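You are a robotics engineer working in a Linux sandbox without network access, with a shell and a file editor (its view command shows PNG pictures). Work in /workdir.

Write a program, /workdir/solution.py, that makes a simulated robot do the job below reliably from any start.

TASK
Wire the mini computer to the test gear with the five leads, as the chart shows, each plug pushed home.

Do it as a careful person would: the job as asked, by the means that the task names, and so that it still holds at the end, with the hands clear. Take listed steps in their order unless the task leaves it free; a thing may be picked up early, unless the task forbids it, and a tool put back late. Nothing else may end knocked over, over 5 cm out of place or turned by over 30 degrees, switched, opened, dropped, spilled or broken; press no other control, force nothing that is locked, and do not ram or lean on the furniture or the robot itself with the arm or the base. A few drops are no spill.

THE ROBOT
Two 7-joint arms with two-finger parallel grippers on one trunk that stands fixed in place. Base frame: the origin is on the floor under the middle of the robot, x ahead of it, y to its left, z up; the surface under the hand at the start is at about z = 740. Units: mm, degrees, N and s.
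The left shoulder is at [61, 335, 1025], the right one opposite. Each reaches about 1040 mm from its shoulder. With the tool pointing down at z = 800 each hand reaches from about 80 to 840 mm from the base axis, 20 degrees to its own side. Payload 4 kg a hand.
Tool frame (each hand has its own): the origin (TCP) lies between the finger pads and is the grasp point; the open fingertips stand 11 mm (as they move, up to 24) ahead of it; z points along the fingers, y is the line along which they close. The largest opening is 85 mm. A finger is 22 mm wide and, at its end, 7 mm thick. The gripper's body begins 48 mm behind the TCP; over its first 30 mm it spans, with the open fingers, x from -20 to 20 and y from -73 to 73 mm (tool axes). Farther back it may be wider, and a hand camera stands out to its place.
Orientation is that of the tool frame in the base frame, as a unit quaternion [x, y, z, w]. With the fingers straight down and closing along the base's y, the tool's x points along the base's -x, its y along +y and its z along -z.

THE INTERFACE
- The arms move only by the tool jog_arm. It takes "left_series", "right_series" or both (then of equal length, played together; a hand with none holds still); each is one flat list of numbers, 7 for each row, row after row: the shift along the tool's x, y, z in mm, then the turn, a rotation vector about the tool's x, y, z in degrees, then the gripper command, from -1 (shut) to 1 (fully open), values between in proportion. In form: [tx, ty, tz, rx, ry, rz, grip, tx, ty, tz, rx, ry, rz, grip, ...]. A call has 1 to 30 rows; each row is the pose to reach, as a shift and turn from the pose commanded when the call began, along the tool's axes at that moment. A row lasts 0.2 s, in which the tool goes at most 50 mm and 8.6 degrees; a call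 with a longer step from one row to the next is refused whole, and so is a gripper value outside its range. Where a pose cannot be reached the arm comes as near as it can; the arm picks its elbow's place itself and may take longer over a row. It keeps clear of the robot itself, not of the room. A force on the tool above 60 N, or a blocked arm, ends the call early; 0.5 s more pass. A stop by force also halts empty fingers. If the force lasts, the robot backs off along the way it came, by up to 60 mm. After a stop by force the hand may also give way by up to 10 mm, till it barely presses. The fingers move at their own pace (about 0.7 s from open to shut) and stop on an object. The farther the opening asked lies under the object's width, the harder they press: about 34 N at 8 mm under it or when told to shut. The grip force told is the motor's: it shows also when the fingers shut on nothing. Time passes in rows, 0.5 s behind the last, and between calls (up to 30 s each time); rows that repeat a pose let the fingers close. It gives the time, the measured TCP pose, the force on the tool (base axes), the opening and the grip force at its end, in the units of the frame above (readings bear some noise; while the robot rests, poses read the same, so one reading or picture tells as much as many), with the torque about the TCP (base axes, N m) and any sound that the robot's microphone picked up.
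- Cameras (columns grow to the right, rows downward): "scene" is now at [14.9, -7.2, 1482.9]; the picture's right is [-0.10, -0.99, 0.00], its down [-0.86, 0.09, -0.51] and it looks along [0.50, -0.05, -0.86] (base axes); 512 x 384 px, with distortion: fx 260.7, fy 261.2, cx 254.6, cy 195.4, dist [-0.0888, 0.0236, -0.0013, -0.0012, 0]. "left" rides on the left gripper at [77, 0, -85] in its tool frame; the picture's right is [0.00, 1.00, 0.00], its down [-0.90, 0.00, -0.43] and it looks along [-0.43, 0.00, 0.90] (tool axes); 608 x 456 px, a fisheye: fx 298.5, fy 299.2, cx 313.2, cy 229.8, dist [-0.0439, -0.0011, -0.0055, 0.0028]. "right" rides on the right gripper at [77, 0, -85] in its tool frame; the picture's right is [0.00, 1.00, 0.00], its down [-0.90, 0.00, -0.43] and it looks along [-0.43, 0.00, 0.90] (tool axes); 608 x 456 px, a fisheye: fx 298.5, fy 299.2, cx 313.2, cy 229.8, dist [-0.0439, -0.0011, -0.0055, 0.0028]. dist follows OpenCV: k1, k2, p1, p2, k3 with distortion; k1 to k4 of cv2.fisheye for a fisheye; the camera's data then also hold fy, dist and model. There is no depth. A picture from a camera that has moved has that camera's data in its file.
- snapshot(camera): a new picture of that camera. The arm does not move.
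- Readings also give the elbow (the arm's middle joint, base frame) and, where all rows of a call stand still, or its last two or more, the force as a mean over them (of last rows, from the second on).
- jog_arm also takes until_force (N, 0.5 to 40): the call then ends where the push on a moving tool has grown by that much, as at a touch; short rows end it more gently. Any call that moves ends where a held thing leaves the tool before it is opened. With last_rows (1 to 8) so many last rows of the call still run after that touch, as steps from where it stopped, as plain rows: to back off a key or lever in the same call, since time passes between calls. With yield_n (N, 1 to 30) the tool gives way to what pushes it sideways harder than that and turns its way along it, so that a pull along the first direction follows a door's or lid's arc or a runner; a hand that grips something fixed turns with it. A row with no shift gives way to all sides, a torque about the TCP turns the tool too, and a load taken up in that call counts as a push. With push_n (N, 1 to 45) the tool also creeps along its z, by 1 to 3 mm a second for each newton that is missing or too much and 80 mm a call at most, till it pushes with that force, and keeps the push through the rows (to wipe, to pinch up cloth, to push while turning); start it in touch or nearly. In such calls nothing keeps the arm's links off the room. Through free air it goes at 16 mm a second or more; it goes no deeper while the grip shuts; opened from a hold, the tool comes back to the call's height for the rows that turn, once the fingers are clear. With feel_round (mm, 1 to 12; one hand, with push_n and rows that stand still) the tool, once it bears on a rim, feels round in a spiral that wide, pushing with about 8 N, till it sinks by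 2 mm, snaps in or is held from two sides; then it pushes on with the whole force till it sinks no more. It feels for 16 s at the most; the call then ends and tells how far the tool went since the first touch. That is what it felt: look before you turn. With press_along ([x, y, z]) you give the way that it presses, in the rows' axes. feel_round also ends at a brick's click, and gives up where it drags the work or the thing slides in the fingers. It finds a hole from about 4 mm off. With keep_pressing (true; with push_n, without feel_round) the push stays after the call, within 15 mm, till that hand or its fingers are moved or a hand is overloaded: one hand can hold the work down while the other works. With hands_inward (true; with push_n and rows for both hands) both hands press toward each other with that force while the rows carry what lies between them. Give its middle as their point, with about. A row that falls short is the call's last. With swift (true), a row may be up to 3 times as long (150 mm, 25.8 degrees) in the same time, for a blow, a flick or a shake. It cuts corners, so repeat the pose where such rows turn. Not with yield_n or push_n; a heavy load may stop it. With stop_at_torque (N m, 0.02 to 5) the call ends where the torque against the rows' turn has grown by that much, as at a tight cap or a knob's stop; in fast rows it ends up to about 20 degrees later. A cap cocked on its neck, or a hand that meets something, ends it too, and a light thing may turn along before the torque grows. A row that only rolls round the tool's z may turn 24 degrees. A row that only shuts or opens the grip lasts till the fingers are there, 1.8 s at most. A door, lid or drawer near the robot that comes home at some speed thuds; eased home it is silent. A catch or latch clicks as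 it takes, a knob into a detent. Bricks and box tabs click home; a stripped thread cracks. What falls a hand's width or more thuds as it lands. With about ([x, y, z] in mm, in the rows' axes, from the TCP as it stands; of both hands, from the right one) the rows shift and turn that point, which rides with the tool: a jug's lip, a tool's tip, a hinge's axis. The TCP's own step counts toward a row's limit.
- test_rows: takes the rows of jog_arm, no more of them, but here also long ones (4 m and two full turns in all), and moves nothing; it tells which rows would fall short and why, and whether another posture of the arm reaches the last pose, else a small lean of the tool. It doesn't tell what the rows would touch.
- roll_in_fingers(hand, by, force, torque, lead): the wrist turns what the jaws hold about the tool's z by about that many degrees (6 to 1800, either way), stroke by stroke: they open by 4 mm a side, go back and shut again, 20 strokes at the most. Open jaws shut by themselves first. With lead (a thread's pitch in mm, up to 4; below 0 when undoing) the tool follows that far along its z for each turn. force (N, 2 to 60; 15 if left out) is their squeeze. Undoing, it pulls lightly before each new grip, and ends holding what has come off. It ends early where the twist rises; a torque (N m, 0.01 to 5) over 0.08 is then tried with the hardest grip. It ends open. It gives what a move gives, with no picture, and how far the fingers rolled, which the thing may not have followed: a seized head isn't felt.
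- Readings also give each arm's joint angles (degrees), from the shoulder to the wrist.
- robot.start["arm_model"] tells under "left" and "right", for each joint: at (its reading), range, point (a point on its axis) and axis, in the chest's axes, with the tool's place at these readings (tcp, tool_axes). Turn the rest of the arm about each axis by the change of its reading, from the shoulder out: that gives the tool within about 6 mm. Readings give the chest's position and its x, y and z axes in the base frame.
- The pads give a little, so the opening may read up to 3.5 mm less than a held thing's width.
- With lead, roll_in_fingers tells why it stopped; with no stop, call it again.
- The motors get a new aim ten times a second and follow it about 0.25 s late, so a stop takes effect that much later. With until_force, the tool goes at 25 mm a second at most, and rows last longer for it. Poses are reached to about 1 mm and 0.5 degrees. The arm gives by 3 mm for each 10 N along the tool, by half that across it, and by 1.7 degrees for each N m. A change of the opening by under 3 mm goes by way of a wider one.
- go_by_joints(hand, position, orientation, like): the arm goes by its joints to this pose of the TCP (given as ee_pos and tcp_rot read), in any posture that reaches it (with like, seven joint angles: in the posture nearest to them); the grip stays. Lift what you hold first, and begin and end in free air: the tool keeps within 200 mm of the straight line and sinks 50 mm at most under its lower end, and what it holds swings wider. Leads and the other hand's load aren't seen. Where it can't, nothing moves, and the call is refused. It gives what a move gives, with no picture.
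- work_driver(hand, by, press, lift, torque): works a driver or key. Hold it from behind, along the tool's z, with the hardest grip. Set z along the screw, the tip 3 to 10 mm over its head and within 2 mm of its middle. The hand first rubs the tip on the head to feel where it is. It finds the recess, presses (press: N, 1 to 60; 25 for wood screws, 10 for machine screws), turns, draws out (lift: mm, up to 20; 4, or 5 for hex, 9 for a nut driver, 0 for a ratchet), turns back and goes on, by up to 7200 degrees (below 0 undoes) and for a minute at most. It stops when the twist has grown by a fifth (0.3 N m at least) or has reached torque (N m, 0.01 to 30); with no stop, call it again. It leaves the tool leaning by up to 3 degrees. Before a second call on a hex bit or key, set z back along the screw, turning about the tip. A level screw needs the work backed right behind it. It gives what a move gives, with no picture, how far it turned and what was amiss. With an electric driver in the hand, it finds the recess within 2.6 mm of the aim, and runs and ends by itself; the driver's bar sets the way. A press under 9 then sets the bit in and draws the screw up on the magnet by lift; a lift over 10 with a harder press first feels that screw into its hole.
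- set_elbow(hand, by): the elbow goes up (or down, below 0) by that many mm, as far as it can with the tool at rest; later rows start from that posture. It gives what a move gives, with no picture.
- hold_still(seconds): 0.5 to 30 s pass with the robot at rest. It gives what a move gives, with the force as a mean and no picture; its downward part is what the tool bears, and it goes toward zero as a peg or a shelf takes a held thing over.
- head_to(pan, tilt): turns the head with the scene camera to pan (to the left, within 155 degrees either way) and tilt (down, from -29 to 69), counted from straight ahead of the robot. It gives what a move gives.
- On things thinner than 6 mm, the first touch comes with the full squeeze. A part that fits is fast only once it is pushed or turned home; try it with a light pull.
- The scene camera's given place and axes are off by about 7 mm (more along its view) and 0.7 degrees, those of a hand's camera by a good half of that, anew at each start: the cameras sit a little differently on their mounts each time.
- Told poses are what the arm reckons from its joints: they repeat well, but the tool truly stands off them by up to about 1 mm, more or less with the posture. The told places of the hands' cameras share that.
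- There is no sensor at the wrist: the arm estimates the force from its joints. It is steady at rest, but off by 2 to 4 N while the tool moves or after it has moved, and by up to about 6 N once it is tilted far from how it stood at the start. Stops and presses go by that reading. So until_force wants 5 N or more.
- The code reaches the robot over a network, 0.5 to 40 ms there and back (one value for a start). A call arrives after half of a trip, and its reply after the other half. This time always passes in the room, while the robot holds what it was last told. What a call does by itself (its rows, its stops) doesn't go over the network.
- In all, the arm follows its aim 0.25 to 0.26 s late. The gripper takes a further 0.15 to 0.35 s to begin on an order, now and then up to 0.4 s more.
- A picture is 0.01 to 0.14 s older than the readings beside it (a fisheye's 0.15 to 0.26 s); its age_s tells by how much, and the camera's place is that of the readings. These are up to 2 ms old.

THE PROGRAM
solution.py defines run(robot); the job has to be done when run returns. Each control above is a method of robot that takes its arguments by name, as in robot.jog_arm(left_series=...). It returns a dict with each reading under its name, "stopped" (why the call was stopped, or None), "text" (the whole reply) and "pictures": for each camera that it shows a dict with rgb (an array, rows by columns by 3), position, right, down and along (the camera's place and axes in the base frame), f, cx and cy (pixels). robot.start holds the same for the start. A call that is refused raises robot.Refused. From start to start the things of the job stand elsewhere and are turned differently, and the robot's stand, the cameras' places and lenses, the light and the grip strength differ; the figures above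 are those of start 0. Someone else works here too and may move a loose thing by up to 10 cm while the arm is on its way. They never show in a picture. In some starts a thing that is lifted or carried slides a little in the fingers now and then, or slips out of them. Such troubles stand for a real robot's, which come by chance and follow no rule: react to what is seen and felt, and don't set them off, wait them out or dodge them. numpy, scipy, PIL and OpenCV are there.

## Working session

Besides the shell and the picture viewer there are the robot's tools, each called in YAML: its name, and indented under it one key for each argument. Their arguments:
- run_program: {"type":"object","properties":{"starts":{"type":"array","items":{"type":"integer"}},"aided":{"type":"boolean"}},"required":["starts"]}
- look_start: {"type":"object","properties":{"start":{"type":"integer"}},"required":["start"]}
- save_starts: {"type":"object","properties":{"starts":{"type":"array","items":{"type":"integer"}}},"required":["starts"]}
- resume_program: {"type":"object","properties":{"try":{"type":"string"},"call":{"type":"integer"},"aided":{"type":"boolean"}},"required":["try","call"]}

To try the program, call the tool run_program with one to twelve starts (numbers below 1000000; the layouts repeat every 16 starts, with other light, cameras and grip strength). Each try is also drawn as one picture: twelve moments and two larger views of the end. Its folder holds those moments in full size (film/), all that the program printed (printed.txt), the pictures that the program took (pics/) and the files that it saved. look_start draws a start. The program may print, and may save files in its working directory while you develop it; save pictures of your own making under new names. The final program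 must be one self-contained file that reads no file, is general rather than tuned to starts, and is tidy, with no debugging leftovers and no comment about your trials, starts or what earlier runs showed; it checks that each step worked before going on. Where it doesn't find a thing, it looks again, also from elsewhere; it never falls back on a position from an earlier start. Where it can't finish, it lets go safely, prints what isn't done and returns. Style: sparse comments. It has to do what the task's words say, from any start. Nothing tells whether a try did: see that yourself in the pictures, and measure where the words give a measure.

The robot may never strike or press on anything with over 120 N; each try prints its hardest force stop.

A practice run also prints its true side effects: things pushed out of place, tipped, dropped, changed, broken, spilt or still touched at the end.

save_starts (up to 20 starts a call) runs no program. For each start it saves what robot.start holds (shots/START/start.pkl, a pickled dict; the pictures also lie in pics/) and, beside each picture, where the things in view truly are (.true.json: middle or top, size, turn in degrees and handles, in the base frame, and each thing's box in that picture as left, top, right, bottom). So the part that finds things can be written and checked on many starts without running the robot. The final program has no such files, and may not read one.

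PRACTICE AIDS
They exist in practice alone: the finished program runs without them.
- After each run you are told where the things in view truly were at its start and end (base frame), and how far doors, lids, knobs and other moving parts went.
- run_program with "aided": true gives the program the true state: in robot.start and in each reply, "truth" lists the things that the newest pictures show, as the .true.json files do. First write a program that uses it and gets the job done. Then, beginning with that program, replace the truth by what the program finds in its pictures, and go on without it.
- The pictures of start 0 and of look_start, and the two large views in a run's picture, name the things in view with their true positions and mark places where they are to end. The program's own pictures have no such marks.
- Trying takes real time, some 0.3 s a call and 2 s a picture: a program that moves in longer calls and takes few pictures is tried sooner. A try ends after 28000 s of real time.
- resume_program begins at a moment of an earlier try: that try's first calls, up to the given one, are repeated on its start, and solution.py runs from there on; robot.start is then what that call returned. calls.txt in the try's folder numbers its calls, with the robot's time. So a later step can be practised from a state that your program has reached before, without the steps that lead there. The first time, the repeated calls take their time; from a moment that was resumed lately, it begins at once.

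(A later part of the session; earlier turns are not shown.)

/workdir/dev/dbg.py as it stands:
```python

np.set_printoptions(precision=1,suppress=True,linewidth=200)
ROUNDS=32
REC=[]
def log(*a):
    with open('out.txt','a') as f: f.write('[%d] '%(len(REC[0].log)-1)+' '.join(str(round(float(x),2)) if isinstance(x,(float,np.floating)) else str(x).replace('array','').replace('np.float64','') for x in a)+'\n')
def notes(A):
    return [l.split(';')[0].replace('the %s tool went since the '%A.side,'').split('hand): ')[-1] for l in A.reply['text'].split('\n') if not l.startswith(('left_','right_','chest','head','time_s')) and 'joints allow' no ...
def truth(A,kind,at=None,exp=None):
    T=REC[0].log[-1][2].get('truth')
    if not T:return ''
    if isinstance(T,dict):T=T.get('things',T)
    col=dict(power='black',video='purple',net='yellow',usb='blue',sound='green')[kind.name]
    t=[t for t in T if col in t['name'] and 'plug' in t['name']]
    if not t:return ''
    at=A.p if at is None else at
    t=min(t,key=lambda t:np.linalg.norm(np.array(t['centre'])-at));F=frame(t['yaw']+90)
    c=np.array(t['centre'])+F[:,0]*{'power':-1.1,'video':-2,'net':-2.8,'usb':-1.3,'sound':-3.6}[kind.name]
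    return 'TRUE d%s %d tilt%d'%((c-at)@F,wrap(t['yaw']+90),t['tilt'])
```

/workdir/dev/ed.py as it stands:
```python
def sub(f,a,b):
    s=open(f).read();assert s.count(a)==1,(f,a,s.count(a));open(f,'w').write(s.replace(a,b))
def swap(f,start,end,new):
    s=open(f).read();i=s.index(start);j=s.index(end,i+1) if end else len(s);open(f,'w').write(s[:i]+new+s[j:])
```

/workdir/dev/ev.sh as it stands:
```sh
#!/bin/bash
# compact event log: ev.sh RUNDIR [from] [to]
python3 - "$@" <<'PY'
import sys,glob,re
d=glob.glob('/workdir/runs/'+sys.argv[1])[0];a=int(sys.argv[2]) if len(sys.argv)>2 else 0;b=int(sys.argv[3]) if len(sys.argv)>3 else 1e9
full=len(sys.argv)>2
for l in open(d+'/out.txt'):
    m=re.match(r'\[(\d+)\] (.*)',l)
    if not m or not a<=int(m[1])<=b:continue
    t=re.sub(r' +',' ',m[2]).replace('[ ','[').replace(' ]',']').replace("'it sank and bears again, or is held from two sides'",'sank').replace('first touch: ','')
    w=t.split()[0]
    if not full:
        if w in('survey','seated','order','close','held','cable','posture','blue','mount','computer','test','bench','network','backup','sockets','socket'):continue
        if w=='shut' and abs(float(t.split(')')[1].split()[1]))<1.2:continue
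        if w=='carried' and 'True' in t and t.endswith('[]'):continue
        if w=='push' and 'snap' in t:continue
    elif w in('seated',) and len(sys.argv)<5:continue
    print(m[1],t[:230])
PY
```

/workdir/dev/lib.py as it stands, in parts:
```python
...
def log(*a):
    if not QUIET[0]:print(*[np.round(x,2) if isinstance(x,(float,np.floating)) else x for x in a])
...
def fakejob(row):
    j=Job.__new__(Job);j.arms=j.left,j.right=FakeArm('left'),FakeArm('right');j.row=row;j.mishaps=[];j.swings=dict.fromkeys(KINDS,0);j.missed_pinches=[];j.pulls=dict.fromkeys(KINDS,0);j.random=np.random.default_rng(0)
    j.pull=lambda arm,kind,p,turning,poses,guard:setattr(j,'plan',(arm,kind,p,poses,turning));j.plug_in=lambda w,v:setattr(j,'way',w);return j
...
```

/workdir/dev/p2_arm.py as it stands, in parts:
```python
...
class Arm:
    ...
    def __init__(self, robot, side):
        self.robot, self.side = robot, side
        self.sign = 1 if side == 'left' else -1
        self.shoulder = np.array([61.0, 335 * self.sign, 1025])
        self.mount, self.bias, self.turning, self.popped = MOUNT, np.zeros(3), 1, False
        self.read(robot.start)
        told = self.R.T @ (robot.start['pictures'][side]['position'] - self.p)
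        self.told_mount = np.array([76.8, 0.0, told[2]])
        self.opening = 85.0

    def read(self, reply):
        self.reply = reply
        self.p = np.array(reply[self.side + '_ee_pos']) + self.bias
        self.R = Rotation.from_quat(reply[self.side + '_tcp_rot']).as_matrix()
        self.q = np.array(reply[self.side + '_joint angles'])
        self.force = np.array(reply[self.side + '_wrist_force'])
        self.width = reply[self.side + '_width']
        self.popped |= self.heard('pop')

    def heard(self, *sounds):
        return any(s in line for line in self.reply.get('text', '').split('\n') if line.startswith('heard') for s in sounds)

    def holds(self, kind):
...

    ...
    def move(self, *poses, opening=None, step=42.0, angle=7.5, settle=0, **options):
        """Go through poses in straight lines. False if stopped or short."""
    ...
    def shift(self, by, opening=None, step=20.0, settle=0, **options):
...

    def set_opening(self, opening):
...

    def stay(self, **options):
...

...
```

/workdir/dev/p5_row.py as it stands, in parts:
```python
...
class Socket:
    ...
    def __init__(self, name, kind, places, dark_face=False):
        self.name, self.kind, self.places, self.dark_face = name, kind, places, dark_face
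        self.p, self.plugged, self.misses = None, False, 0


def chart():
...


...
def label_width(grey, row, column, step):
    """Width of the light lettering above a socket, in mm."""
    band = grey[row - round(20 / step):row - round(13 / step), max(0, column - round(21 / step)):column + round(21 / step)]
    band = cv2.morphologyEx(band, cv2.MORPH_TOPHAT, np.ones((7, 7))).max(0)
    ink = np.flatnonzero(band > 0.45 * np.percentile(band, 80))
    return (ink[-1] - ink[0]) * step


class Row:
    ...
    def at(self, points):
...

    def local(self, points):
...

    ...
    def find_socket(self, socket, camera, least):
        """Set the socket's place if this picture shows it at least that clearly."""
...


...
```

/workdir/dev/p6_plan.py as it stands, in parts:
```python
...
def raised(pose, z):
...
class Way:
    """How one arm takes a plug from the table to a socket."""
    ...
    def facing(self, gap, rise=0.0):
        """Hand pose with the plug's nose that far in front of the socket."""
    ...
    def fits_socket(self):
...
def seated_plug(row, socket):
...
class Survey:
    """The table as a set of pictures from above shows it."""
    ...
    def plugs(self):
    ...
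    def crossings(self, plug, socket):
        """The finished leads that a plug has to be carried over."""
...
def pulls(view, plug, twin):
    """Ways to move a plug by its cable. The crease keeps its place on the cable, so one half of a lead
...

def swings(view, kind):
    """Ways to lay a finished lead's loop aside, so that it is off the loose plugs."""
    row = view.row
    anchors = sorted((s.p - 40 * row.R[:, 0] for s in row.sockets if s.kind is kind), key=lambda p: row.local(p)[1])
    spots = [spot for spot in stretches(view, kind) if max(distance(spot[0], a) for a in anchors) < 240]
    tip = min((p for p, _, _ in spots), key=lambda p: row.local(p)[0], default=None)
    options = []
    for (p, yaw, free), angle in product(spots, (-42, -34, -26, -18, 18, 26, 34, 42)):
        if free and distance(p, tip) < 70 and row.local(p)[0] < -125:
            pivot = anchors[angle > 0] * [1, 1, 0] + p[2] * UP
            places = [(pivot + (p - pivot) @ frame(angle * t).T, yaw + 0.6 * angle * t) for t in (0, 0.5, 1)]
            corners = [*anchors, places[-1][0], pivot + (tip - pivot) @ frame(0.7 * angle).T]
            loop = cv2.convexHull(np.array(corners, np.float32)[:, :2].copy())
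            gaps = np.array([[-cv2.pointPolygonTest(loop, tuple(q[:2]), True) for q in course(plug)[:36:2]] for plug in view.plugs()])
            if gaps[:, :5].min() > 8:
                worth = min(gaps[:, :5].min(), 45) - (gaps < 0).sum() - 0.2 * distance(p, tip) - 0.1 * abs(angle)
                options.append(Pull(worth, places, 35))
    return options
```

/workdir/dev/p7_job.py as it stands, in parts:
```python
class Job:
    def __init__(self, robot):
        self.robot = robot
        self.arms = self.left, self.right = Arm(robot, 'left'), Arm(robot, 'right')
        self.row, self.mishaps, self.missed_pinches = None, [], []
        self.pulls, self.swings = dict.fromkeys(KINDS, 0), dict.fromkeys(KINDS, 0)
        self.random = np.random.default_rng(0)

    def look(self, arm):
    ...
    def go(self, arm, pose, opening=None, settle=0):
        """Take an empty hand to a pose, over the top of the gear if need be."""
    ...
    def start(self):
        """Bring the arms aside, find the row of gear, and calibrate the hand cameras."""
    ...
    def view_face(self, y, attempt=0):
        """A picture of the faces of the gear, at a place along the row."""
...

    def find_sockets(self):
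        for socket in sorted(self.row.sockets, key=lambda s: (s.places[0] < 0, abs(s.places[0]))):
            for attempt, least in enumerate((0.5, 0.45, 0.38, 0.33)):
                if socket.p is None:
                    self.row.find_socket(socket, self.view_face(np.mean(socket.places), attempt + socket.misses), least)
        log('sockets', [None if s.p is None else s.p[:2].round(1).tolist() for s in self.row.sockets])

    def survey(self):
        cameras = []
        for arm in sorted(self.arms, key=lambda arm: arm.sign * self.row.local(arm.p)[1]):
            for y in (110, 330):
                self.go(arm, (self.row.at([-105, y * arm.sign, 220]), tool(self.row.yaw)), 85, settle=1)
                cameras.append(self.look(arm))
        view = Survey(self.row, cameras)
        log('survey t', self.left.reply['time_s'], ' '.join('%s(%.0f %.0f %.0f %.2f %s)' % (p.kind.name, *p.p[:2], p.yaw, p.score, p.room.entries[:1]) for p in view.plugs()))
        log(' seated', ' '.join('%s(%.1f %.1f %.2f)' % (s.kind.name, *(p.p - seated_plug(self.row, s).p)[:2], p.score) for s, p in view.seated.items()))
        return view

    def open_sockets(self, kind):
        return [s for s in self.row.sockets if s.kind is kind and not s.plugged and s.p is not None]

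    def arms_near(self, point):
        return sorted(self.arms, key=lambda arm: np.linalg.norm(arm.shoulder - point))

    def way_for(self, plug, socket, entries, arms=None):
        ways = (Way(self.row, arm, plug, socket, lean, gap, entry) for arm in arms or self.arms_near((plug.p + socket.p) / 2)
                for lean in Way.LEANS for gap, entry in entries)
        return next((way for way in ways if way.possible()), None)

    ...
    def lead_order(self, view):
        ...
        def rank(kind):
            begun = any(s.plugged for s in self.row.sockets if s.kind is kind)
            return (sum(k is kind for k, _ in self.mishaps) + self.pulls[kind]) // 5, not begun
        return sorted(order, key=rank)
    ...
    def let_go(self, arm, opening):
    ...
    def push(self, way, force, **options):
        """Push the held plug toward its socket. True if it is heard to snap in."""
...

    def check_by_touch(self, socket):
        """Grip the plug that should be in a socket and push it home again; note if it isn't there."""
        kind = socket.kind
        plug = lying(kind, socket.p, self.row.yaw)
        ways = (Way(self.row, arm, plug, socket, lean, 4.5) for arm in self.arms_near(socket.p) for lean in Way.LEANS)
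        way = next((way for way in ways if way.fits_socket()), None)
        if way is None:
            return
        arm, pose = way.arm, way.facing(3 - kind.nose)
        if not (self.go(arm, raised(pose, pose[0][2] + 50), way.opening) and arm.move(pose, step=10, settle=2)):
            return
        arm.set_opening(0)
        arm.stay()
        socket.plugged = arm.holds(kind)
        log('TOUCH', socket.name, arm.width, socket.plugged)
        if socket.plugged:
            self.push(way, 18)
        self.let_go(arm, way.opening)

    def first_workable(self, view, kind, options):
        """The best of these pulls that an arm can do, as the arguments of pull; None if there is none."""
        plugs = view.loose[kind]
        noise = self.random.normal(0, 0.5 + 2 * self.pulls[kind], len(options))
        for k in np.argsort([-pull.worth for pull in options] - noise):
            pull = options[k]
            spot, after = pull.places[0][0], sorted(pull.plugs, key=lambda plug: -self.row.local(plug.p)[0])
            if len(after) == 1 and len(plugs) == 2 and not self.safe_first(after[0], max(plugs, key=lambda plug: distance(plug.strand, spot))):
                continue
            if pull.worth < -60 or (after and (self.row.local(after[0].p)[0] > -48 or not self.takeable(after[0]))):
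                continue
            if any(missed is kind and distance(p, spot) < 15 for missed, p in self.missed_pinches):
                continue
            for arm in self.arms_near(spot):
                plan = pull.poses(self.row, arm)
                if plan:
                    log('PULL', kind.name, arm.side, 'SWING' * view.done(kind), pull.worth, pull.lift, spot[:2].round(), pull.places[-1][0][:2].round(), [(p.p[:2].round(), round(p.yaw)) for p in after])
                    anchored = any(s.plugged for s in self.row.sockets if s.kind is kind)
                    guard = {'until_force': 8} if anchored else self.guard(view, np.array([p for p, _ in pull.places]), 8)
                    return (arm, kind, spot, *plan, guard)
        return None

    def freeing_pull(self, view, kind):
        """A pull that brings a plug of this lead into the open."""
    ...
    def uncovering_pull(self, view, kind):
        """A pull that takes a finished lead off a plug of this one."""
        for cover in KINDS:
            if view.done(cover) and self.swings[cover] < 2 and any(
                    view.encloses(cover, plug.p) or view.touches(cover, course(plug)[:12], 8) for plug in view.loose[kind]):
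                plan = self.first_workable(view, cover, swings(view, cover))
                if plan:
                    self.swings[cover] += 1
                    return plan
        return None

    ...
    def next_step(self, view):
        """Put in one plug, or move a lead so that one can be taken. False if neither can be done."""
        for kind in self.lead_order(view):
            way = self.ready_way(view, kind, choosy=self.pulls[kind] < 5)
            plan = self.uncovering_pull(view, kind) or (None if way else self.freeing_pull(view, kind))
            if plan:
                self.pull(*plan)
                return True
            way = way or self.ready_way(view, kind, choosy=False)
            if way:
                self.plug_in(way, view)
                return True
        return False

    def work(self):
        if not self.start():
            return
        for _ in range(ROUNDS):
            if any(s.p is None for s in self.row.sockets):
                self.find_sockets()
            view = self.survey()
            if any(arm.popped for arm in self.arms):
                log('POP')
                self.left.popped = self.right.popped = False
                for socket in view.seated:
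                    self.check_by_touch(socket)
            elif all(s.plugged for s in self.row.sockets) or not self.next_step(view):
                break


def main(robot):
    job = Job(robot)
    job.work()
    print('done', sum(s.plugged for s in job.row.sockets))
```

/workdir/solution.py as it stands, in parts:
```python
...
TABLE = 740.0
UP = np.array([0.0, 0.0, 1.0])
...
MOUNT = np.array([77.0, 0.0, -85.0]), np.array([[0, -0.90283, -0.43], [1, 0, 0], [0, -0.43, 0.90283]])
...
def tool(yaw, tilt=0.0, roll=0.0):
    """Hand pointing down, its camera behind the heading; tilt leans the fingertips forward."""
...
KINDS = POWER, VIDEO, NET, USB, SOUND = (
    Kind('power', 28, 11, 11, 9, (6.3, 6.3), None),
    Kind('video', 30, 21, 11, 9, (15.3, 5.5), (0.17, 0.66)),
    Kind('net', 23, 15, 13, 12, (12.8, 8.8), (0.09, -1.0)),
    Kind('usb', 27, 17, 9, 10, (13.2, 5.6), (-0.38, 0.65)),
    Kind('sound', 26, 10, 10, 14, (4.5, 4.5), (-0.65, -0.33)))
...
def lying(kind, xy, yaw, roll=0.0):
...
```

```bash
cd /workdir/dev; python3 - <<'E'
from ed import *
f='p6_plan.py'
sub(f,'''def swings(view, kind):
    """Ways to lay a finished lead's loop aside, so that it is off the loose plugs."""''','''def swings(view, kind, covered):
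    """Ways to lay a finished lead's loop aside, so that it is off the plugs of the covered lead."""''')
sub(f,'''            if gaps[:, :5].min() > 8:
''','''            if gaps[[plug.kind is covered for plug in view.plugs()], :5].min() > 8:
''')
f='p2_arm.py'
sub(f,"self.mount, self.bias, self.turning, self.popped = MOUNT, np.zeros(3), 1, False","self.mount, self.bias, self.turning, self.pops = MOUNT, np.zeros(3), 1, 0")
sub(f,"self.popped |= self.heard('pop')","self.pops += self.heard('pop')")
sub(f,'''return any(s in line for line in self.reply.get('text', '').split('\\n') if line.startswith('heard') for s in sounds)''',
'''return sum(line.count(s) for line in self.reply.get('text', '').split('\\n') if line.startswith('heard') for s in sounds)''')
f='p5_row.py'
sub(f,"self.p, self.plugged, self.misses = None, False, 0","self.p, self.plugged, self.misses, self.checks = None, False, 0, 0")
sub(f,"    return (ink[-1] - ink[0]) * step","    return np.ptp(ink) * step if len(ink) else 0.0")
f='p7_job.py'
sub(f,"swings(view, cover))","swings(view, cover, kind))")
sub(f,"self.row, self.mishaps, self.missed_pinches = None, [], []","self.row, self.mishaps, self.missed_pinches, self.stuck = None, [], [], 0")
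swap(f,'    def find_sockets','    def open_sockets','''    def find_sockets(self):
        """Find the sockets that aren't known yet, and look again at one that was missed twice."""
        for socket in sorted(self.row.sockets, key=lambda s: (s.places[0] < 0, abs(s.places[0]))):
            for attempt, least in enumerate((0.5, 0.45, 0.38, 0.33)):
                if socket.p is None or socket.misses > 1:
                    self.row.find_socket(socket, self.view_face(np.mean(socket.places), attempt + socket.misses), least)
                    socket.misses = 0

    def survey(self):
        """Look over the table, from other places each time that nothing could be done."""
        x, aside, z = ((-105, 0, 220), (-160, 45, 195), (-65, -45, 235))[self.stuck % 3]
        cameras = []
        for arm in sorted(self.arms, key=lambda arm: arm.sign * self.row.local(arm.p)[1]):
            for y in (110, 330):
                self.go(arm, (self.row.at([x, y * arm.sign + aside, z]), tool(self.row.yaw)), 85, settle=1)
                cameras.append(self.look(arm))
        view = Survey(self.row, cameras)
        log('sockets', [None if s.p is None else s.p[:2].round(1).tolist() for s in self.row.sockets])
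        log('survey t', self.left.reply['time_s'], ' '.join('%s(%.0f %.0f %.0f %.2f %s)' % (p.kind.name, *p.p[:2], p.yaw, p.score, p.room.entries[:1]) for p in view.plugs()))
        log(' seated', ' '.join('%s(%.1f %.1f %.2f)' % (s.kind.name, *(p.p - seated_plug(self.row, s).p)[:2], p.score) for s, p in view.seated.items()))
        return view

''')
sub(f,'''        ways = (Way(self.row, arm, plug, socket, lean, gap, entry) for arm in arms or self.arms_near((plug.p + socket.p) / 2)
''','''        entries = entries or [(3.0, 0)] * (self.stuck > 1)
        ways = (Way(self.row, arm, plug, socket, lean, gap, entry) for arm in arms or self.arms_near((plug.p + socket.p) / 2)
''')
sub(f,"self.pulls[kind]) // 5, not begun","self.pulls[kind]) // 8, not begun")
swap(f,'    def check_by_touch','    def first_workable','''    def check_by_touch(self, socket):
        """Grip the plug that should be in a socket and push it home again. True if it had come loose."""
        kind = socket.kind
        socket.checks += 1
        plug = lying(kind, socket.p, self.row.yaw)
        ways = (Way(self.row, arm, plug, socket, lean, 4.5) for arm in self.arms_near(socket.p) for lean in Way.LEANS)
        way = next((way for way in ways if way.fits_socket()), None)
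        if way is None:
            return False
        arm, pose = way.arm, way.facing(3 - kind.nose)
        if not (self.go(arm, raised(pose, pose[0][2] + 50), way.opening) and arm.move(pose, step=10, settle=2)):
            return False
        arm.set_opening(0)
        arm.stay()
        socket.plugged = arm.holds(kind)
        log('TOUCH', socket.name, arm.width, socket.plugged)
        loose = not socket.plugged or self.push(way, 18)
        self.let_go(arm, way.opening)
        return loose

    def recheck(self, view):
        """Feel for plugs that don't show in their sockets, and for any that was heard to pop out. True if any was felt for."""
        pops, felt = self.left.pops + self.right.pops, False
        self.left.pops = self.right.pops = 0
        for socket, plug in sorted(view.seated.items(), key=lambda item: item[1].score):
            doubtful = plug.score < 0.35 or (plug.p - seated_plug(self.row, socket).p) @ self.row.R[:, 0] < -5
            if pops > 0 or (doubtful and socket.checks < 2):
                pops -= self.check_by_touch(socket)
                felt = True
        return felt

''')
sub(f,'''            plan = self.uncovering_pull(view, kind) or (None if way else self.freeing_pull(view, kind))
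''','''            plain = way and len(view.loose[kind]) == 1 and not view.crossings(way.plug, way.socket)
            plan = (None if plain else self.uncovering_pull(view, kind)) or (None if way else self.freeing_pull(view, kind))
''')
swap(f,'    def work',None,'''    def work(self):
        for _ in range(ROUNDS):
            self.find_sockets()
            view = self.survey()
            if self.recheck(view):
                continue
            if all(s.plugged for s in self.row.sockets) or self.stuck > 5:
                return
            done = sum(s.plugged for s in self.row.sockets)
            if not self.next_step(view):
                log('STUCK')
                self.stuck += 1
                self.mishaps, self.missed_pinches, self.swings = [], [], dict.fromkeys(KINDS, 0)
            elif sum(s.plugged for s in self.row.sockets) > done:
                self.stuck = 0

    def leave(self):
        """Let go of anything that is held, close over the table, and raise both hands."""
        for arm in self.arms:
            if arm.opening == 0 and arm.width > 0.8:
                arm.shift((TABLE + 28 - arm.p[2]) * UP, until_force=8)
                arm.set_opening(arm.width + 10)
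            if arm.p[2] < 940:
                arm.move(raised((arm.p, arm.R), 960))


def main(robot):
    job = Job(robot)
    try:
        if job.start():
            job.work()
    except robot.Refused as refusal:
        print('Stopped, as a move was refused:', refusal)
    job.leave()
    missing = [s.name for s in (job.row.sockets if job.row else chart()) if not s.plugged]
    print('Not done, no plug in: ' + ', '.join(missing) if missing else 'All ten plugs are home.')
''')
sub('lib.py',"j.mishaps=[];","j.mishaps=[];j.stuck=0;")
E
sed -i 's/^ROUNDS=32/ROUNDS=40/' dbg.py; sed -i "s/'sockets','socket')/'sockets','socket','ways','slopes')/; s/and t.endswith('\[\]')/and t.endswith('[]')/" ev.sh
python3 t31.py 014_start7:265 014_start11:386 | cut -c1-200; cd ..; ./build.sh; python3 -m pyflakes solution.py 2>&1 | head
```

```text
== 014_start7 265
 order ['usb'] 0
 ways [(91, 'backup drive USB', [245.0, -123.0]), (50, 'computer USB', [293.0, -97.0])]
PULL net right SWING 41.6 35 [270. -85.] [319.   5.] []
way None 1 t 0.9 1.5
== 014_start11 386
 order ['usb'] 0
 ways [(-6, 'computer USB', [384.0, -95.0])]
way ('computer USB', array([384.31, -94.68, 744.47]), 16, (10, 0)) None t 0.6 1.1
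python3.13: No module named pyflakes
```

run_program:
  starts: [0,1,2,3,5,6,7,9,10,11,12,15]
  aided: true

```text
start 0: the program ran to its end; ended at 674 s after 437 calls; force stops 0; side effects: none; picture: runs/015_start0/film.png
truly, at the start (base frame, mm): black power lead middle [391.0, 178.0, 742.0]; black power plug middle [381.0, 303.0, 745.0], turned 1.0 degrees; black power plug middle [425.0, 304.0, 745.0], turned 1.0 degrees; purple video lead middle [223.0, 74.0, 742.0]; purple video plug middle [261.0, 197.0, 745.0], turned -27.0 degrees; purple video plug middle [300.0, 177.0, 745.0], turned -27.0 degrees; yellow network lead middle [376.0, -27.0, 742.0]; yellow network plug middle [425.0, 96.0, 746.0], turned -38.0 degrees; yellow network plug middle [459.0, 69.0, 746.0], turned -38.0 degrees; blue data lead middle [265.0, -195.0, 742.0]; blue data plug middle [251.0, -68.0, 744.0], turned -4.0 degrees; blue data plug middle [295.0, -70.0, 744.0], turned -4.0 degrees; green sound lead middle [394.0, -329.0, 742.0]; green sound plug middle [425.0, -202.0, 745.0], turned -23.0 degrees; green sound plug middle [466.0, -220.0, 745.0], turned -23.0 degrees; wiring chart middle [690.0, -105.0, 873.0], turned -90.0 degrees
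truly, at the end (base frame, mm): black power lead middle [367.0, 168.0, 762.0]; black power plug middle [469.0, 293.0, 778.0], turned -89.0 degrees; black power plug middle [469.0, 56.0, 778.0], turned -90.0 degrees; purple video lead middle [349.0, 96.0, 760.0]; purple video plug middle [468.0, 175.0, 778.0], turned -90.0 degrees; purple video plug middle [468.0, 18.0, 778.0], turned -90.0 degrees; yellow network lead middle [351.0, -103.0, 759.0]; yellow network plug middle [473.0, -20.0, 778.0], turned -90.0 degrees; yellow network plug middle [473.0, -169.0, 778.0], turned -90.0 degrees; blue data lead middle [359.0, -177.0, 760.0]; blue data plug middle [469.0, -58.0, 778.0], turned -89.0 degrees; blue data plug middle [469.0, -295.0, 778.0], turned -90.0 degrees; green sound lead middle [372.0, -244.0, 760.0]; green sound plug middle [472.0, -96.0, 778.0], turned -89.0 degrees; green sound plug middle [473.0, -392.0, 778.0], turned -90.0 degrees; brown mailer left inner wall middle [445.0, -638.0, 741.0], turned to 0.0 degrees (shut 90.0, open 0.0)
truly, parts that move: brown mailer left inner wall turns from 90 (shut) to 0 (open) degrees: 0 at the start, 0 to 0 on the way, 0 at the end
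All ten plugs are home.

start 1: the program ran to its end; ended at 790 s after 507 calls; force stops 0; side effects: none; picture: runs/015_start1/film.png
truly, at the start (base frame, mm): black power lead middle [371.0, 395.0, 744.0]; black power plug middle [348.0, 524.0, 745.0], turned -17.0 degrees; black power plug middle [390.0, 511.0, 745.0], turned -17.0 degrees; purple video lead middle [302.0, 177.0, 742.0]; purple video plug middle [318.0, 305.0, 745.0], turned -17.0 degrees; purple video plug middle [360.0, 292.0, 745.0], turned -17.0 degrees; yellow network lead middle [433.0, 104.0, 742.0]; yellow network plug middle [473.0, 228.0, 746.0], turned -28.0 degrees; yellow network plug middle [512.0, 207.0, 746.0], turned -28.0 degrees; blue data lead middle [283.0, -54.0, 742.0]; blue data plug middle [305.0, 72.0, 744.0], turned -20.0 degrees; blue data plug middle [347.0, 57.0, 744.0], turned -20.0 degrees; green sound lead middle [445.0, -250.0, 742.0]; green sound plug middle [447.0, -119.0, 745.0], turned -11.0 degrees; green sound plug middle [490.0, -127.0, 745.0], turned -11.0 degrees; wiring chart middle [740.0, 45.0, 873.0], turned -90.0 degrees
truly, at the end (base frame, mm): black power lead middle [411.0, 309.0, 759.0]; black power plug middle [519.0, 443.0, 778.0], turned -89.0 degrees; black power plug middle [519.0, 206.0, 778.0], turned -90.0 degrees; purple video lead middle [398.0, 245.0, 758.0]; purple video plug middle [518.0, 325.0, 778.0], turned -90.0 degrees; purple video plug middle [518.0, 168.0, 778.0], turned -90.0 degrees; yellow network lead middle [400.0, 52.0, 759.0]; yellow network plug middle [523.0, 130.0, 778.0], turned -90.0 degrees; yellow network plug middle [523.0, -19.0, 778.0], turned -90.0 degrees; blue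 data lead middle [409.0, -27.0, 760.0]; blue data plug middle [519.0, 92.0, 778.0], turned -90.0 degrees; blue data plug middle [519.0, -145.0, 778.0], turned -90.0 degrees; green sound lead middle [423.0, -94.0, 762.0]; green sound plug middle [522.0, -242.0, 778.0], turned 90.0 degrees; green sound plug middle [522.0, 54.0, 778.0], turned 91.0 degrees; brown mailer left inner wall middle [495.0, -488.0, 741.0], turned to 0.0 degrees (shut 90.0, open 0.0)
truly, parts that move: brown mailer left inner wall turns from 90 (shut) to 0 (open) degrees: 0 at the start, 0 to 0 on the way, 0 at the end
All ten plugs are home.

start 2: the program ran to its end; ended at 725 s after 468 calls; force stops 0; side effects: none; picture: runs/015_start2/film.png
truly, at the start (base frame, mm): black power lead middle [414.0, 176.0, 742.0]; black power plug middle [349.0, 287.0, 745.0], turned 21.0 degrees; black power plug middle [390.0, 302.0, 745.0], turned 20.0 degrees; purple video lead middle [237.0, 100.0, 742.0]; purple video plug middle [250.0, 228.0, 745.0], turned -16.0 degrees; purple video plug middle [293.0, 216.0, 745.0], turned -16.0 degrees; yellow network lead middle [443.0, -75.0, 742.0]; yellow network plug middle [400.0, 55.0, 746.0], turned 9.0 degrees; yellow network plug middle [446.0, 48.0, 746.0], turned 14.0 degrees; blue data lead middle [352.0, -193.0, 743.0]; blue data plug middle [261.0, -103.0, 744.0], turned 37.0 degrees; blue data plug middle [296.0, -77.0, 744.0], turned 31.0 degrees; green sound lead middle [428.0, -266.0, 744.0]; green sound plug middle [410.0, -139.0, 745.0], turned -2.0 degrees; green sound plug middle [438.0, -135.0, 746.0], turned 6.0 degrees; wiring chart middle [686.0, -59.0, 873.0], turned -90.0 degrees
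truly, at the end (base frame, mm): black power lead middle [388.0, 217.0, 766.0]; black power plug middle [469.0, 343.0, 778.0], turned -88.0 degrees; black power plug middle [469.0, 106.0, 778.0], turned -90.0 degrees; purple video lead middle [348.0, 146.0, 760.0]; purple video plug middle [468.0, 225.0, 779.0], turned -90.0 degrees; purple video plug middle [468.0, 69.0, 778.0], turned -90.0 degrees; yellow network lead middle [373.0, -59.0, 762.0]; yellow network plug middle [473.0, -119.0, 778.0], turned -90.0 degrees; yellow network plug middle [473.0, 30.0, 778.0], turned -90.0 degrees; blue data lead middle [359.0, -128.0, 762.0]; blue data plug middle [468.0, -8.0, 779.0], turned -90.0 degrees; blue data plug middle [469.0, -244.0, 779.0], turned -91.0 degrees; green sound lead middle [375.0, -205.0, 761.0]; green sound plug middle [472.0, -46.0, 778.0], turned -90.0 degrees; green sound plug middle [473.0, -342.0, 778.0], turned -90.0 degrees; brown mailer left inner wall middle [445.0, -588.0, 741.0], turned to 0.0 degrees (shut 90.0, open 0.0)
truly, parts that move: brown mailer left inner wall turns from 90 (shut) to 0 (open) degrees: 0 at the start, 0 to 0 on the way, 0 at the end
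All ten plugs are home.

start 3: the program ran to its end; ended at 664 s after 407 calls; force stops 0; side effects: none; picture: runs/015_start3/film.png
truly, at the start (base frame, mm): black power lead middle [451.0, 282.0, 742.0]; black power plug middle [403.0, 394.0, 745.0], turned 27.0 degrees; black power plug middle [442.0, 413.0, 745.0], turned 27.0 degrees; purple video lead middle [309.0, 133.0, 742.0]; purple video plug middle [250.0, 247.0, 745.0], turned 18.0 degrees; purple video plug middle [292.0, 260.0, 745.0], turned 18.0 degrees; yellow network lead middle [448.0, -82.0, 742.0]; yellow network plug middle [396.0, 29.0, 746.0], turned 29.0 degrees; yellow network plug middle [434.0, 51.0, 746.0], turned 29.0 degrees; blue data lead middle [270.0, -203.0, 742.0]; blue data plug middle [272.0, -74.0, 744.0], turned -11.0 degrees; blue data plug middle [315.0, -83.0, 744.0], turned -11.0 degrees; green sound lead middle [324.0, -272.0, 742.0]; green sound plug middle [370.0, -149.0, 745.0], turned -30.0 degrees; green sound plug middle [408.0, -171.0, 745.0], turned -30.0 degrees; wiring chart middle [692.0, -74.0, 873.0], turned -89.0 degrees
truly, at the end (base frame, mm): black power lead middle [358.0, 230.0, 761.0]; black power plug middle [469.0, 343.0, 778.0], turned -89.0 degrees; black power plug middle [469.0, 106.0, 779.0], turned -90.0 degrees; purple video lead middle [348.0, 147.0, 758.0]; purple video plug middle [468.0, 225.0, 778.0], turned -90.0 degrees; purple video plug middle [468.0, 68.0, 778.0], turned -90.0 degrees; yellow network lead middle [355.0, -23.0, 755.0]; yellow network plug middle [473.0, 30.0, 778.0], turned -89.0 degrees; yellow network plug middle [473.0, -119.0, 778.0], turned -90.0 degrees; blue data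 lead middle [359.0, -127.0, 760.0]; blue data plug middle [469.0, -8.0, 778.0], turned -90.0 degrees; blue data plug middle [469.0, -245.0, 778.0], turned -90.0 degrees; green sound lead middle [372.0, -194.0, 760.0]; green sound plug middle [472.0, -46.0, 778.0], turned -90.0 degrees; green sound plug middle [472.0, -342.0, 778.0], turned -90.0 degrees; brown mailer left inner wall middle [445.0, -588.0, 741.0], turned to 0.0 degrees (shut 90.0, open 0.0)
truly, parts that move: brown mailer left inner wall turns from 90 (shut) to 0 (open) degrees: 0 at the start, 0 to 0 on the way, 0 at the end
All ten plugs are home.

start 5: the program ran to its end; ended at 656 s after 438 calls; force stops 0; side effects: none; picture: runs/015_start5/film.png
truly, at the start (base frame, mm): black power lead middle [423.0, 168.0, 742.0]; black power plug middle [353.0, 276.0, 745.0], turned 23.0 degrees; black power plug middle [393.0, 293.0, 745.0], turned 23.0 degrees; purple video lead middle [273.0, 144.0, 742.0]; purple video plug middle [238.0, 268.0, 745.0], turned 6.0 degrees; purple video plug middle [282.0, 272.0, 745.0], turned 6.0 degrees; yellow network lead middle [326.0, -110.0, 743.0]; yellow network plug middle [340.0, 18.0, 746.0], turned -17.0 degrees; yellow network plug middle [382.0, 9.0, 746.0], turned -18.0 degrees; blue data lead middle [295.0, -174.0, 743.0]; blue data plug middle [240.0, -56.0, 744.0], turned 15.0 degrees; blue data plug middle [273.0, -52.0, 745.0], turned 22.0 degrees; green sound lead middle [389.0, -265.0, 744.0]; green sound plug middle [425.0, -140.0, 745.0], turned 165.0 degrees; green sound plug middle [463.0, -165.0, 745.0], turned 139.0 degrees; wiring chart middle [690.0, -73.0, 873.0], turned -90.0 degrees
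truly, at the end (base frame, mm): black power lead middle [373.0, 239.0, 764.0]; black power plug middle [469.0, 343.0, 778.0], turned -91.0 degrees; black power plug middle [469.0, 106.0, 778.0], turned -91.0 degrees; purple video lead middle [352.0, 127.0, 757.0]; purple video plug middle [468.0, 225.0, 778.0], turned -90.0 degrees; purple video plug middle [468.0, 68.0, 778.0], turned -90.0 degrees; yellow network lead middle [363.0, -84.0, 756.0]; yellow network plug middle [473.0, 30.0, 778.0], turned -89.0 degrees; yellow network plug middle [473.0, -119.0, 778.0], turned -90.0 degrees; blue data lead middle [361.0, -120.0, 761.0]; blue data plug middle [469.0, -8.0, 778.0], turned -90.0 degrees; blue data plug middle [469.0, -245.0, 779.0], turned -90.0 degrees; green sound lead middle [373.0, -194.0, 761.0]; green sound plug middle [473.0, -342.0, 778.0], turned 90.0 degrees; green sound plug middle [472.0, -46.0, 778.0], turned 90.0 degrees; brown mailer left inner wall middle [445.0, -588.0, 741.0], turned to 0.0 degrees (shut 90.0, open 0.0)
truly, parts that move: brown mailer left inner wall turns from 90 (shut) to 0 (open) degrees: 0 at the start, 0 to 0 on the way, 0 at the end
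All ten plugs are home.

start 6: the program ran to its end; ended at 1120 s after 692 calls; force stops 0; side effects: none; picture: runs/015_start6/film.png
truly, at the start (base frame, mm): black power lead middle [466.0, 203.0, 742.0]; black power plug middle [456.0, 331.0, 745.0], turned -5.0 degrees; black power plug middle [500.0, 327.0, 745.0], turned -5.0 degrees; purple video lead middle [352.0, 198.0, 742.0]; purple video plug middle [325.0, 324.0, 745.0], turned 2.0 degrees; purple video plug middle [369.0, 325.0, 745.0], turned 2.0 degrees; yellow network lead middle [464.0, -57.0, 759.0]; yellow network plug middle [445.0, 35.0, 746.0], turned 29.0 degrees; yellow network plug middle [483.0, 56.0, 746.0], turned 29.0 degrees; blue data lead middle [379.0, -197.0, 743.0]; blue data plug middle [375.0, -68.0, 744.0], turned -8.0 degrees; blue data plug middle [419.0, -76.0, 745.0], turned -7.0 degrees; green sound lead middle [496.0, -349.0, 742.0]; green sound plug middle [478.0, -220.0, 745.0], turned -2.0 degrees; green sound plug middle [522.0, -221.0, 745.0], turned -2.0 degrees; wiring chart middle [739.0, 53.0, 873.0], turned -91.0 degrees
truly, at the end (base frame, mm): black power lead middle [410.0, 211.0, 756.0]; black power plug middle [519.0, 342.0, 778.0], turned -87.0 degrees; black power plug middle [519.0, 106.0, 778.0], turned -90.0 degrees; purple video lead middle [398.0, 146.0, 759.0]; purple video plug middle [518.0, 225.0, 778.0], turned -90.0 degrees; purple video plug middle [518.0, 68.0, 778.0], turned -90.0 degrees; yellow network lead middle [449.0, -34.0, 781.0]; yellow network plug middle [523.0, 30.0, 778.0], turned -90.0 degrees; yellow network plug middle [523.0, -119.0, 778.0], turned -91.0 degrees; blue data lead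 middle [409.0, -126.0, 760.0]; blue data plug middle [519.0, -8.0, 778.0], turned -90.0 degrees; blue data plug middle [519.0, -245.0, 778.0], turned -90.0 degrees; green sound lead middle [432.0, -212.0, 754.0]; green sound plug middle [522.0, -46.0, 778.0], turned -89.0 degrees; green sound plug middle [523.0, -342.0, 778.0], turned -90.0 degrees; brown mailer left inner wall middle [495.0, -588.0, 741.0], turned to 0.0 degrees (shut 90.0, open 0.0)
truly, parts that move: brown mailer left inner wall turns from 90 (shut) to 0 (open) degrees: 0 at the start, 0 to 0 on the way, 0 at the end
All ten plugs are home.

start 7: the program ran to its end; ended at 974 s after 600 calls; force stops 0; side effects: none; picture: runs/015_start7/film.png
truly, at the start (base frame, mm): black power lead middle [378.0, 271.0, 742.0]; black power plug middle [417.0, 395.0, 745.0], turned -33.0 degrees; black power plug middle [454.0, 371.0, 745.0], turned -33.0 degrees; purple video lead middle [275.0, 123.0, 742.0]; purple video plug middle [266.0, 251.0, 745.0], turned -6.0 degrees; purple video plug middle [310.0, 246.0, 745.0], turned -6.0 degrees; yellow network lead middle [424.0, -59.0, 742.0]; yellow network plug middle [363.0, 56.0, 746.0], turned 18.0 degrees; yellow network plug middle [405.0, 70.0, 746.0], turned 18.0 degrees; blue data lead middle [273.0, -247.0, 742.0]; blue data plug middle [246.0, -122.0, 744.0], turned 3.0 degrees; blue data plug middle [290.0, -120.0, 744.0], turned 3.0 degrees; green sound lead middle [437.0, -293.0, 742.0]; green sound plug middle [376.0, -180.0, 745.0], turned 23.0 degrees; green sound plug middle [416.0, -163.0, 745.0], turned 23.0 degrees; wiring chart middle [690.0, -55.0, 873.0], turned -90.0 degrees
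truly, at the end (base frame, mm): black power lead middle [359.0, 216.0, 760.0]; black power plug middle [469.0, 343.0, 778.0], turned -90.0 degrees; black power plug middle [469.0, 106.0, 778.0], turned -90.0 degrees; purple video lead middle [357.0, 170.0, 760.0]; purple video plug middle [468.0, 225.0, 778.0], turned -90.0 degrees; purple video plug middle [468.0, 68.0, 778.0], turned -91.0 degrees; yellow network lead middle [352.0, -34.0, 757.0]; yellow network plug middle [473.0, 30.0, 778.0], turned -90.0 degrees; yellow network plug middle [473.0, -119.0, 778.0], turned -90.0 degrees; blue data lead middle [359.0, -126.0, 759.0]; blue data plug middle [469.0, -8.0, 778.0], turned -90.0 degrees; blue data plug middle [469.0, -245.0, 778.0], turned -91.0 degrees; green sound lead middle [374.0, -192.0, 762.0]; green sound plug middle [473.0, -46.0, 778.0], turned -90.0 degrees; green sound plug middle [472.0, -342.0, 778.0], turned -90.0 degrees; brown mailer left inner wall middle [445.0, -588.0, 741.0], turned to 0.0 degrees (shut 90.0, open 0.0)
truly, parts that move: brown mailer left inner wall turns from 90 (shut) to 0 (open) degrees: 0 at the start, 0 to 0 on the way, 0 at the end
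All ten plugs are home.

start 9: the program ran to its end; ended at 536 s after 341 calls; force stops 0; side effects: none; picture: runs/015_start9/film.png
truly, at the start (base frame, mm): black power lead middle [381.0, 260.0, 742.0]; black power plug middle [322.0, 374.0, 745.0], turned 18.0 degrees; black power plug middle [363.0, 387.0, 745.0], turned 18.0 degrees; purple video lead middle [278.0, 97.0, 742.0]; purple video plug middle [251.0, 223.0, 745.0], turned 2.0 degrees; purple video plug middle [295.0, 224.0, 745.0], turned 2.0 degrees; yellow network lead middle [382.0, -30.0, 742.0]; yellow network plug middle [422.0, 94.0, 746.0], turned -28.0 degrees; yellow network plug middle [461.0, 73.0, 746.0], turned -28.0 degrees; blue data lead middle [226.0, -176.0, 742.0]; blue data plug middle [259.0, -52.0, 744.0], turned -25.0 degrees; blue data plug middle [299.0, -71.0, 744.0], turned -25.0 degrees; green sound lead middle [310.0, -304.0, 742.0]; green sound plug middle [328.0, -174.0, 745.0], turned -18.0 degrees; green sound plug middle [370.0, -188.0, 745.0], turned -18.0 degrees; wiring chart middle [690.0, -54.0, 873.0], turned -91.0 degrees
truly, at the end (base frame, mm): black power lead middle [358.0, 223.0, 761.0]; black power plug middle [469.0, 343.0, 778.0], turned -90.0 degrees; black power plug middle [469.0, 106.0, 778.0], turned -90.0 degrees; purple video lead middle [348.0, 145.0, 758.0]; purple video plug middle [468.0, 225.0, 778.0], turned -90.0 degrees; purple video plug middle [468.0, 68.0, 778.0], turned -90.0 degrees; yellow network lead middle [351.0, -55.0, 758.0]; yellow network plug middle [473.0, 30.0, 778.0], turned -90.0 degrees; yellow network plug middle [473.0, -119.0, 778.0], turned -90.0 degrees; blue data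 lead middle [384.0, -136.0, 770.0]; blue data plug middle [469.0, -245.0, 778.0], turned -90.0 degrees; blue data plug middle [469.0, -8.0, 778.0], turned -89.0 degrees; green sound lead middle [372.0, -196.0, 763.0]; green sound plug middle [472.0, -46.0, 778.0], turned -89.0 degrees; green sound plug middle [473.0, -342.0, 778.0], turned -90.0 degrees; brown mailer left inner wall middle [445.0, -588.0, 741.0], turned to 0.0 degrees (shut 90.0, open 0.0)
truly, parts that move: brown mailer left inner wall turns from 90 (shut) to 0 (open) degrees: 0 at the start, 0 to 0 on the way, 0 at the end
All ten plugs are home.

start 10: the program ran to its end; ended at 826 s after 488 calls; force stops 0; side effects: none; picture: runs/015_start10/film.png
truly, at the start (base frame, mm): black power lead middle [375.0, 255.0, 742.0]; black power plug middle [432.0, 370.0, 745.0], turned -36.0 degrees; black power plug middle [467.0, 345.0, 745.0], turned -36.0 degrees; purple video lead middle [331.0, 31.0, 742.0]; purple video plug middle [255.0, 133.0, 745.0], turned 27.0 degrees; purple video plug middle [294.0, 153.0, 745.0], turned 27.0 degrees; yellow network lead middle [441.0, -27.0, 750.0]; yellow network plug middle [430.0, 86.0, 746.0], turned 11.0 degrees; yellow network plug middle [473.0, 95.0, 746.0], turned 11.0 degrees; blue data lead middle [263.0, -252.0, 742.0]; blue data plug middle [296.0, -128.0, 744.0], turned -25.0 degrees; blue data plug middle [336.0, -146.0, 744.0], turned -25.0 degrees; green sound lead middle [449.0, -229.0, 742.0]; green sound plug middle [424.0, -100.0, 745.0], turned 1.0 degrees; green sound plug middle [468.0, -99.0, 745.0], turned 2.0 degrees; wiring chart middle [690.0, -55.0, 873.0], turned -90.0 degrees
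truly, at the end (base frame, mm): black power lead middle [401.0, 199.0, 770.0]; black power plug middle [469.0, 106.0, 779.0], turned 94.0 degrees; black power plug middle [469.0, 343.0, 778.0], turned 91.0 degrees; purple video lead middle [357.0, 126.0, 759.0]; purple video plug middle [468.0, 225.0, 778.0], turned -90.0 degrees; purple video plug middle [468.0, 68.0, 778.0], turned -90.0 degrees; yellow network lead middle [360.0, -18.0, 761.0]; yellow network plug middle [473.0, 30.0, 778.0], turned -89.0 degrees; yellow network plug middle [473.0, -119.0, 778.0], turned -90.0 degrees; blue data lead middle [358.0, -125.0, 762.0]; blue data plug middle [469.0, -8.0, 778.0], turned -90.0 degrees; blue data plug middle [469.0, -245.0, 778.0], turned -90.0 degrees; green sound lead middle [383.0, -201.0, 767.0]; green sound plug middle [472.0, -46.0, 778.0], turned -90.0 degrees; green sound plug middle [473.0, -342.0, 778.0], turned -90.0 degrees; brown mailer left inner wall middle [445.0, -588.0, 741.0], turned to 0.0 degrees (shut 90.0, open 0.0)
truly, parts that move: brown mailer left inner wall turns from 90 (shut) to 0 (open) degrees: 0 at the start, 0 to 0 on the way, 0 at the end; brown mailer left front ear turns from 90 (shut) to 0 (open) degrees: -0 at the start, -0 to -0 on the way, -0 at the end
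All ten plugs are home.

start 11: the program ran to its end; ended at 678 s after 420 calls; force stops 0; side effects: none; picture: runs/015_start11/film.png
truly, at the start (base frame, mm): black power lead middle [558.0, 228.0, 742.0]; black power plug middle [524.0, 346.0, 745.0], turned 18.0 degrees; black power plug middle [566.0, 359.0, 745.0], turned 18.0 degrees; purple video lead middle [310.0, 126.0, 741.0]; purple video plug middle [348.0, 248.0, 745.0], turned -27.0 degrees; purple video plug middle [387.0, 228.0, 745.0], turned -27.0 degrees; yellow network lead middle [517.0, -124.0, 742.0]; yellow network plug middle [433.0, -25.0, 746.0], turned 31.0 degrees; yellow network plug middle [470.0, -3.0, 746.0], turned 31.0 degrees; blue data lead middle [339.0, -250.0, 742.0]; blue data plug middle [375.0, -127.0, 744.0], turned -26.0 degrees; blue data plug middle [414.0, -146.0, 744.0], turned -26.0 degrees; green sound lead middle [516.0, -358.0, 742.0]; green sound plug middle [438.0, -256.0, 745.0], turned 32.0 degrees; green sound plug middle [475.0, -232.0, 745.0], turned 32.0 degrees; wiring chart middle [788.0, -129.0, 873.0], turned -90.0 degrees
truly, at the end (base frame, mm): black power lead middle [471.0, 193.0, 761.0]; black power plug middle [569.0, 293.0, 778.0], turned -90.0 degrees; black power plug middle [569.0, 57.0, 778.0], turned -91.0 degrees; purple video lead middle [448.0, 96.0, 759.0]; purple video plug middle [568.0, 175.0, 778.0], turned -90.0 degrees; purple video plug middle [568.0, 18.0, 778.0], turned -90.0 degrees; yellow network lead middle [471.0, -62.0, 764.0]; yellow network plug middle [573.0, -20.0, 778.0], turned -90.0 degrees; yellow network plug middle [573.0, -169.0, 778.0], turned -90.0 degrees; blue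 data lead middle [459.0, -177.0, 760.0]; blue data plug middle [569.0, -58.0, 778.0], turned -90.0 degrees; blue data plug middle [569.0, -295.0, 778.0], turned -90.0 degrees; green sound lead middle [474.0, -240.0, 761.0]; green sound plug middle [573.0, -96.0, 778.0], turned -90.0 degrees; green sound plug middle [573.0, -392.0, 778.0], turned -90.0 degrees; brown mailer left inner wall middle [545.0, -638.0, 741.0], turned to 0.0 degrees (shut 90.0, open 0.0)
truly, parts that move: brown mailer left inner wall turns from 90 (shut) to 0 (open) degrees: 0 at the start, 0 to 0 on the way, 0 at the end
All ten plugs are home.

start 12: the program ran to its end; ended at 569 s after 361 calls; force stops 0; side effects: none; picture: runs/015_start12/film.png
truly, at the start (base frame, mm): black power lead middle [438.0, 248.0, 742.0]; black power plug middle [381.0, 355.0, 745.0], turned 30.0 degrees; black power plug middle [419.0, 377.0, 745.0], turned 30.0 degrees; purple video lead middle [336.0, 149.0, 742.0]; purple video plug middle [322.0, 276.0, 745.0], turned -3.0 degrees; purple video plug middle [366.0, 273.0, 745.0], turned -3.0 degrees; yellow network lead middle [404.0, -61.0, 742.0]; yellow network plug middle [409.0, 69.0, 746.0], turned -12.0 degrees; yellow network plug middle [452.0, 60.0, 746.0], turned -12.0 degrees; blue data lead middle [294.0, -177.0, 742.0]; blue data plug middle [258.0, -54.0, 744.0], turned 7.0 degrees; blue data plug middle [301.0, -49.0, 744.0], turned 7.0 degrees; green sound lead middle [348.0, -336.0, 742.0]; green sound plug middle [335.0, -206.0, 745.0], turned -4.0 degrees; green sound plug middle [379.0, -209.0, 745.0], turned -4.0 degrees; wiring chart middle [690.0, -55.0, 873.0], turned -90.0 degrees
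truly, at the end (base frame, mm): black power lead middle [358.0, 231.0, 760.0]; black power plug middle [469.0, 343.0, 778.0], turned -90.0 degrees; black power plug middle [469.0, 106.0, 778.0], turned -91.0 degrees; purple video lead middle [351.0, 135.0, 755.0]; purple video plug middle [468.0, 225.0, 778.0], turned -90.0 degrees; purple video plug middle [468.0, 68.0, 777.0], turned -90.0 degrees; yellow network lead middle [371.0, -5.0, 760.0]; yellow network plug middle [472.0, 30.0, 778.0], turned -91.0 degrees; yellow network plug middle [473.0, -119.0, 778.0], turned -90.0 degrees; blue data lead middle [358.0, -127.0, 760.0]; blue data plug middle [469.0, -8.0, 779.0], turned -89.0 degrees; blue data plug middle [469.0, -245.0, 778.0], turned -91.0 degrees; green sound lead middle [372.0, -193.0, 760.0]; green sound plug middle [472.0, -46.0, 778.0], turned -90.0 degrees; green sound plug middle [472.0, -342.0, 778.0], turned -90.0 degrees; brown mailer left inner wall middle [445.0, -588.0, 741.0], turned to 0.0 degrees (shut 90.0, open 0.0)
truly, parts that move: brown mailer left inner wall turns from 90 (shut) to 0 (open) degrees: 0 at the start, 0 to 0 on the way, 0 at the end
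All ten plugs are home.

start 15: the program ran to its end; ended at 615 s after 369 calls; force stops 0; side effects: none; picture: runs/015_start15/film.png
truly, at the start (base frame, mm): black power lead middle [385.0, 151.0, 749.0]; black power plug middle [324.0, 236.0, 745.0], turned -15.0 degrees; black power plug middle [367.0, 222.0, 745.0], turned -17.0 degrees; purple video lead middle [273.0, 28.0, 754.0]; purple video plug middle [236.0, 146.0, 745.0], turned 2.0 degrees; purple video plug middle [280.0, 148.0, 745.0], turned 2.0 degrees; yellow network lead middle [334.0, -47.0, 742.0]; yellow network plug middle [335.0, 85.0, 746.0], turned -17.0 degrees; yellow network plug middle [377.0, 72.0, 747.0], turned -17.0 degrees; blue data lead middle [250.0, -194.0, 742.0]; blue data plug middle [252.0, -66.0, 744.0], turned -11.0 degrees; blue data plug middle [295.0, -74.0, 744.0], turned -11.0 degrees; green sound lead middle [408.0, -254.0, 742.0]; green sound plug middle [425.0, -124.0, 745.0], turned -17.0 degrees; green sound plug middle [467.0, -137.0, 745.0], turned -17.0 degrees; wiring chart middle [690.0, -105.0, 873.0], turned -90.0 degrees
truly, at the end (base frame, mm): black power lead middle [422.0, 160.0, 764.0]; black power plug middle [469.0, 56.0, 779.0], turned -90.0 degrees; black power plug middle [469.0, 293.0, 778.0], turned -90.0 degrees; purple video lead middle [350.0, 84.0, 766.0]; purple video plug middle [468.0, 175.0, 778.0], turned -90.0 degrees; purple video plug middle [468.0, 18.0, 778.0], turned -90.0 degrees; yellow network lead middle [387.0, -138.0, 762.0]; yellow network plug middle [473.0, -20.0, 778.0], turned -90.0 degrees; yellow network plug middle [473.0, -169.0, 778.0], turned -90.0 degrees; blue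 data lead middle [373.0, -196.0, 764.0]; blue data plug middle [469.0, -58.0, 778.0], turned -90.0 degrees; blue data plug middle [469.0, -295.0, 778.0], turned -90.0 degrees; green sound lead middle [375.0, -249.0, 759.0]; green sound plug middle [473.0, -96.0, 778.0], turned -90.0 degrees; green sound plug middle [473.0, -392.0, 778.0], turned -90.0 degrees; brown mailer left inner wall middle [445.0, -638.0, 741.0], turned to 0.0 degrees (shut 90.0, open 0.0)
truly, parts that move: brown mailer left inner wall turns from 90 (shut) to 0 (open) degrees: 0 at the start, 0 to 0 on the way, 0 at the end
All ten plugs are home.
```

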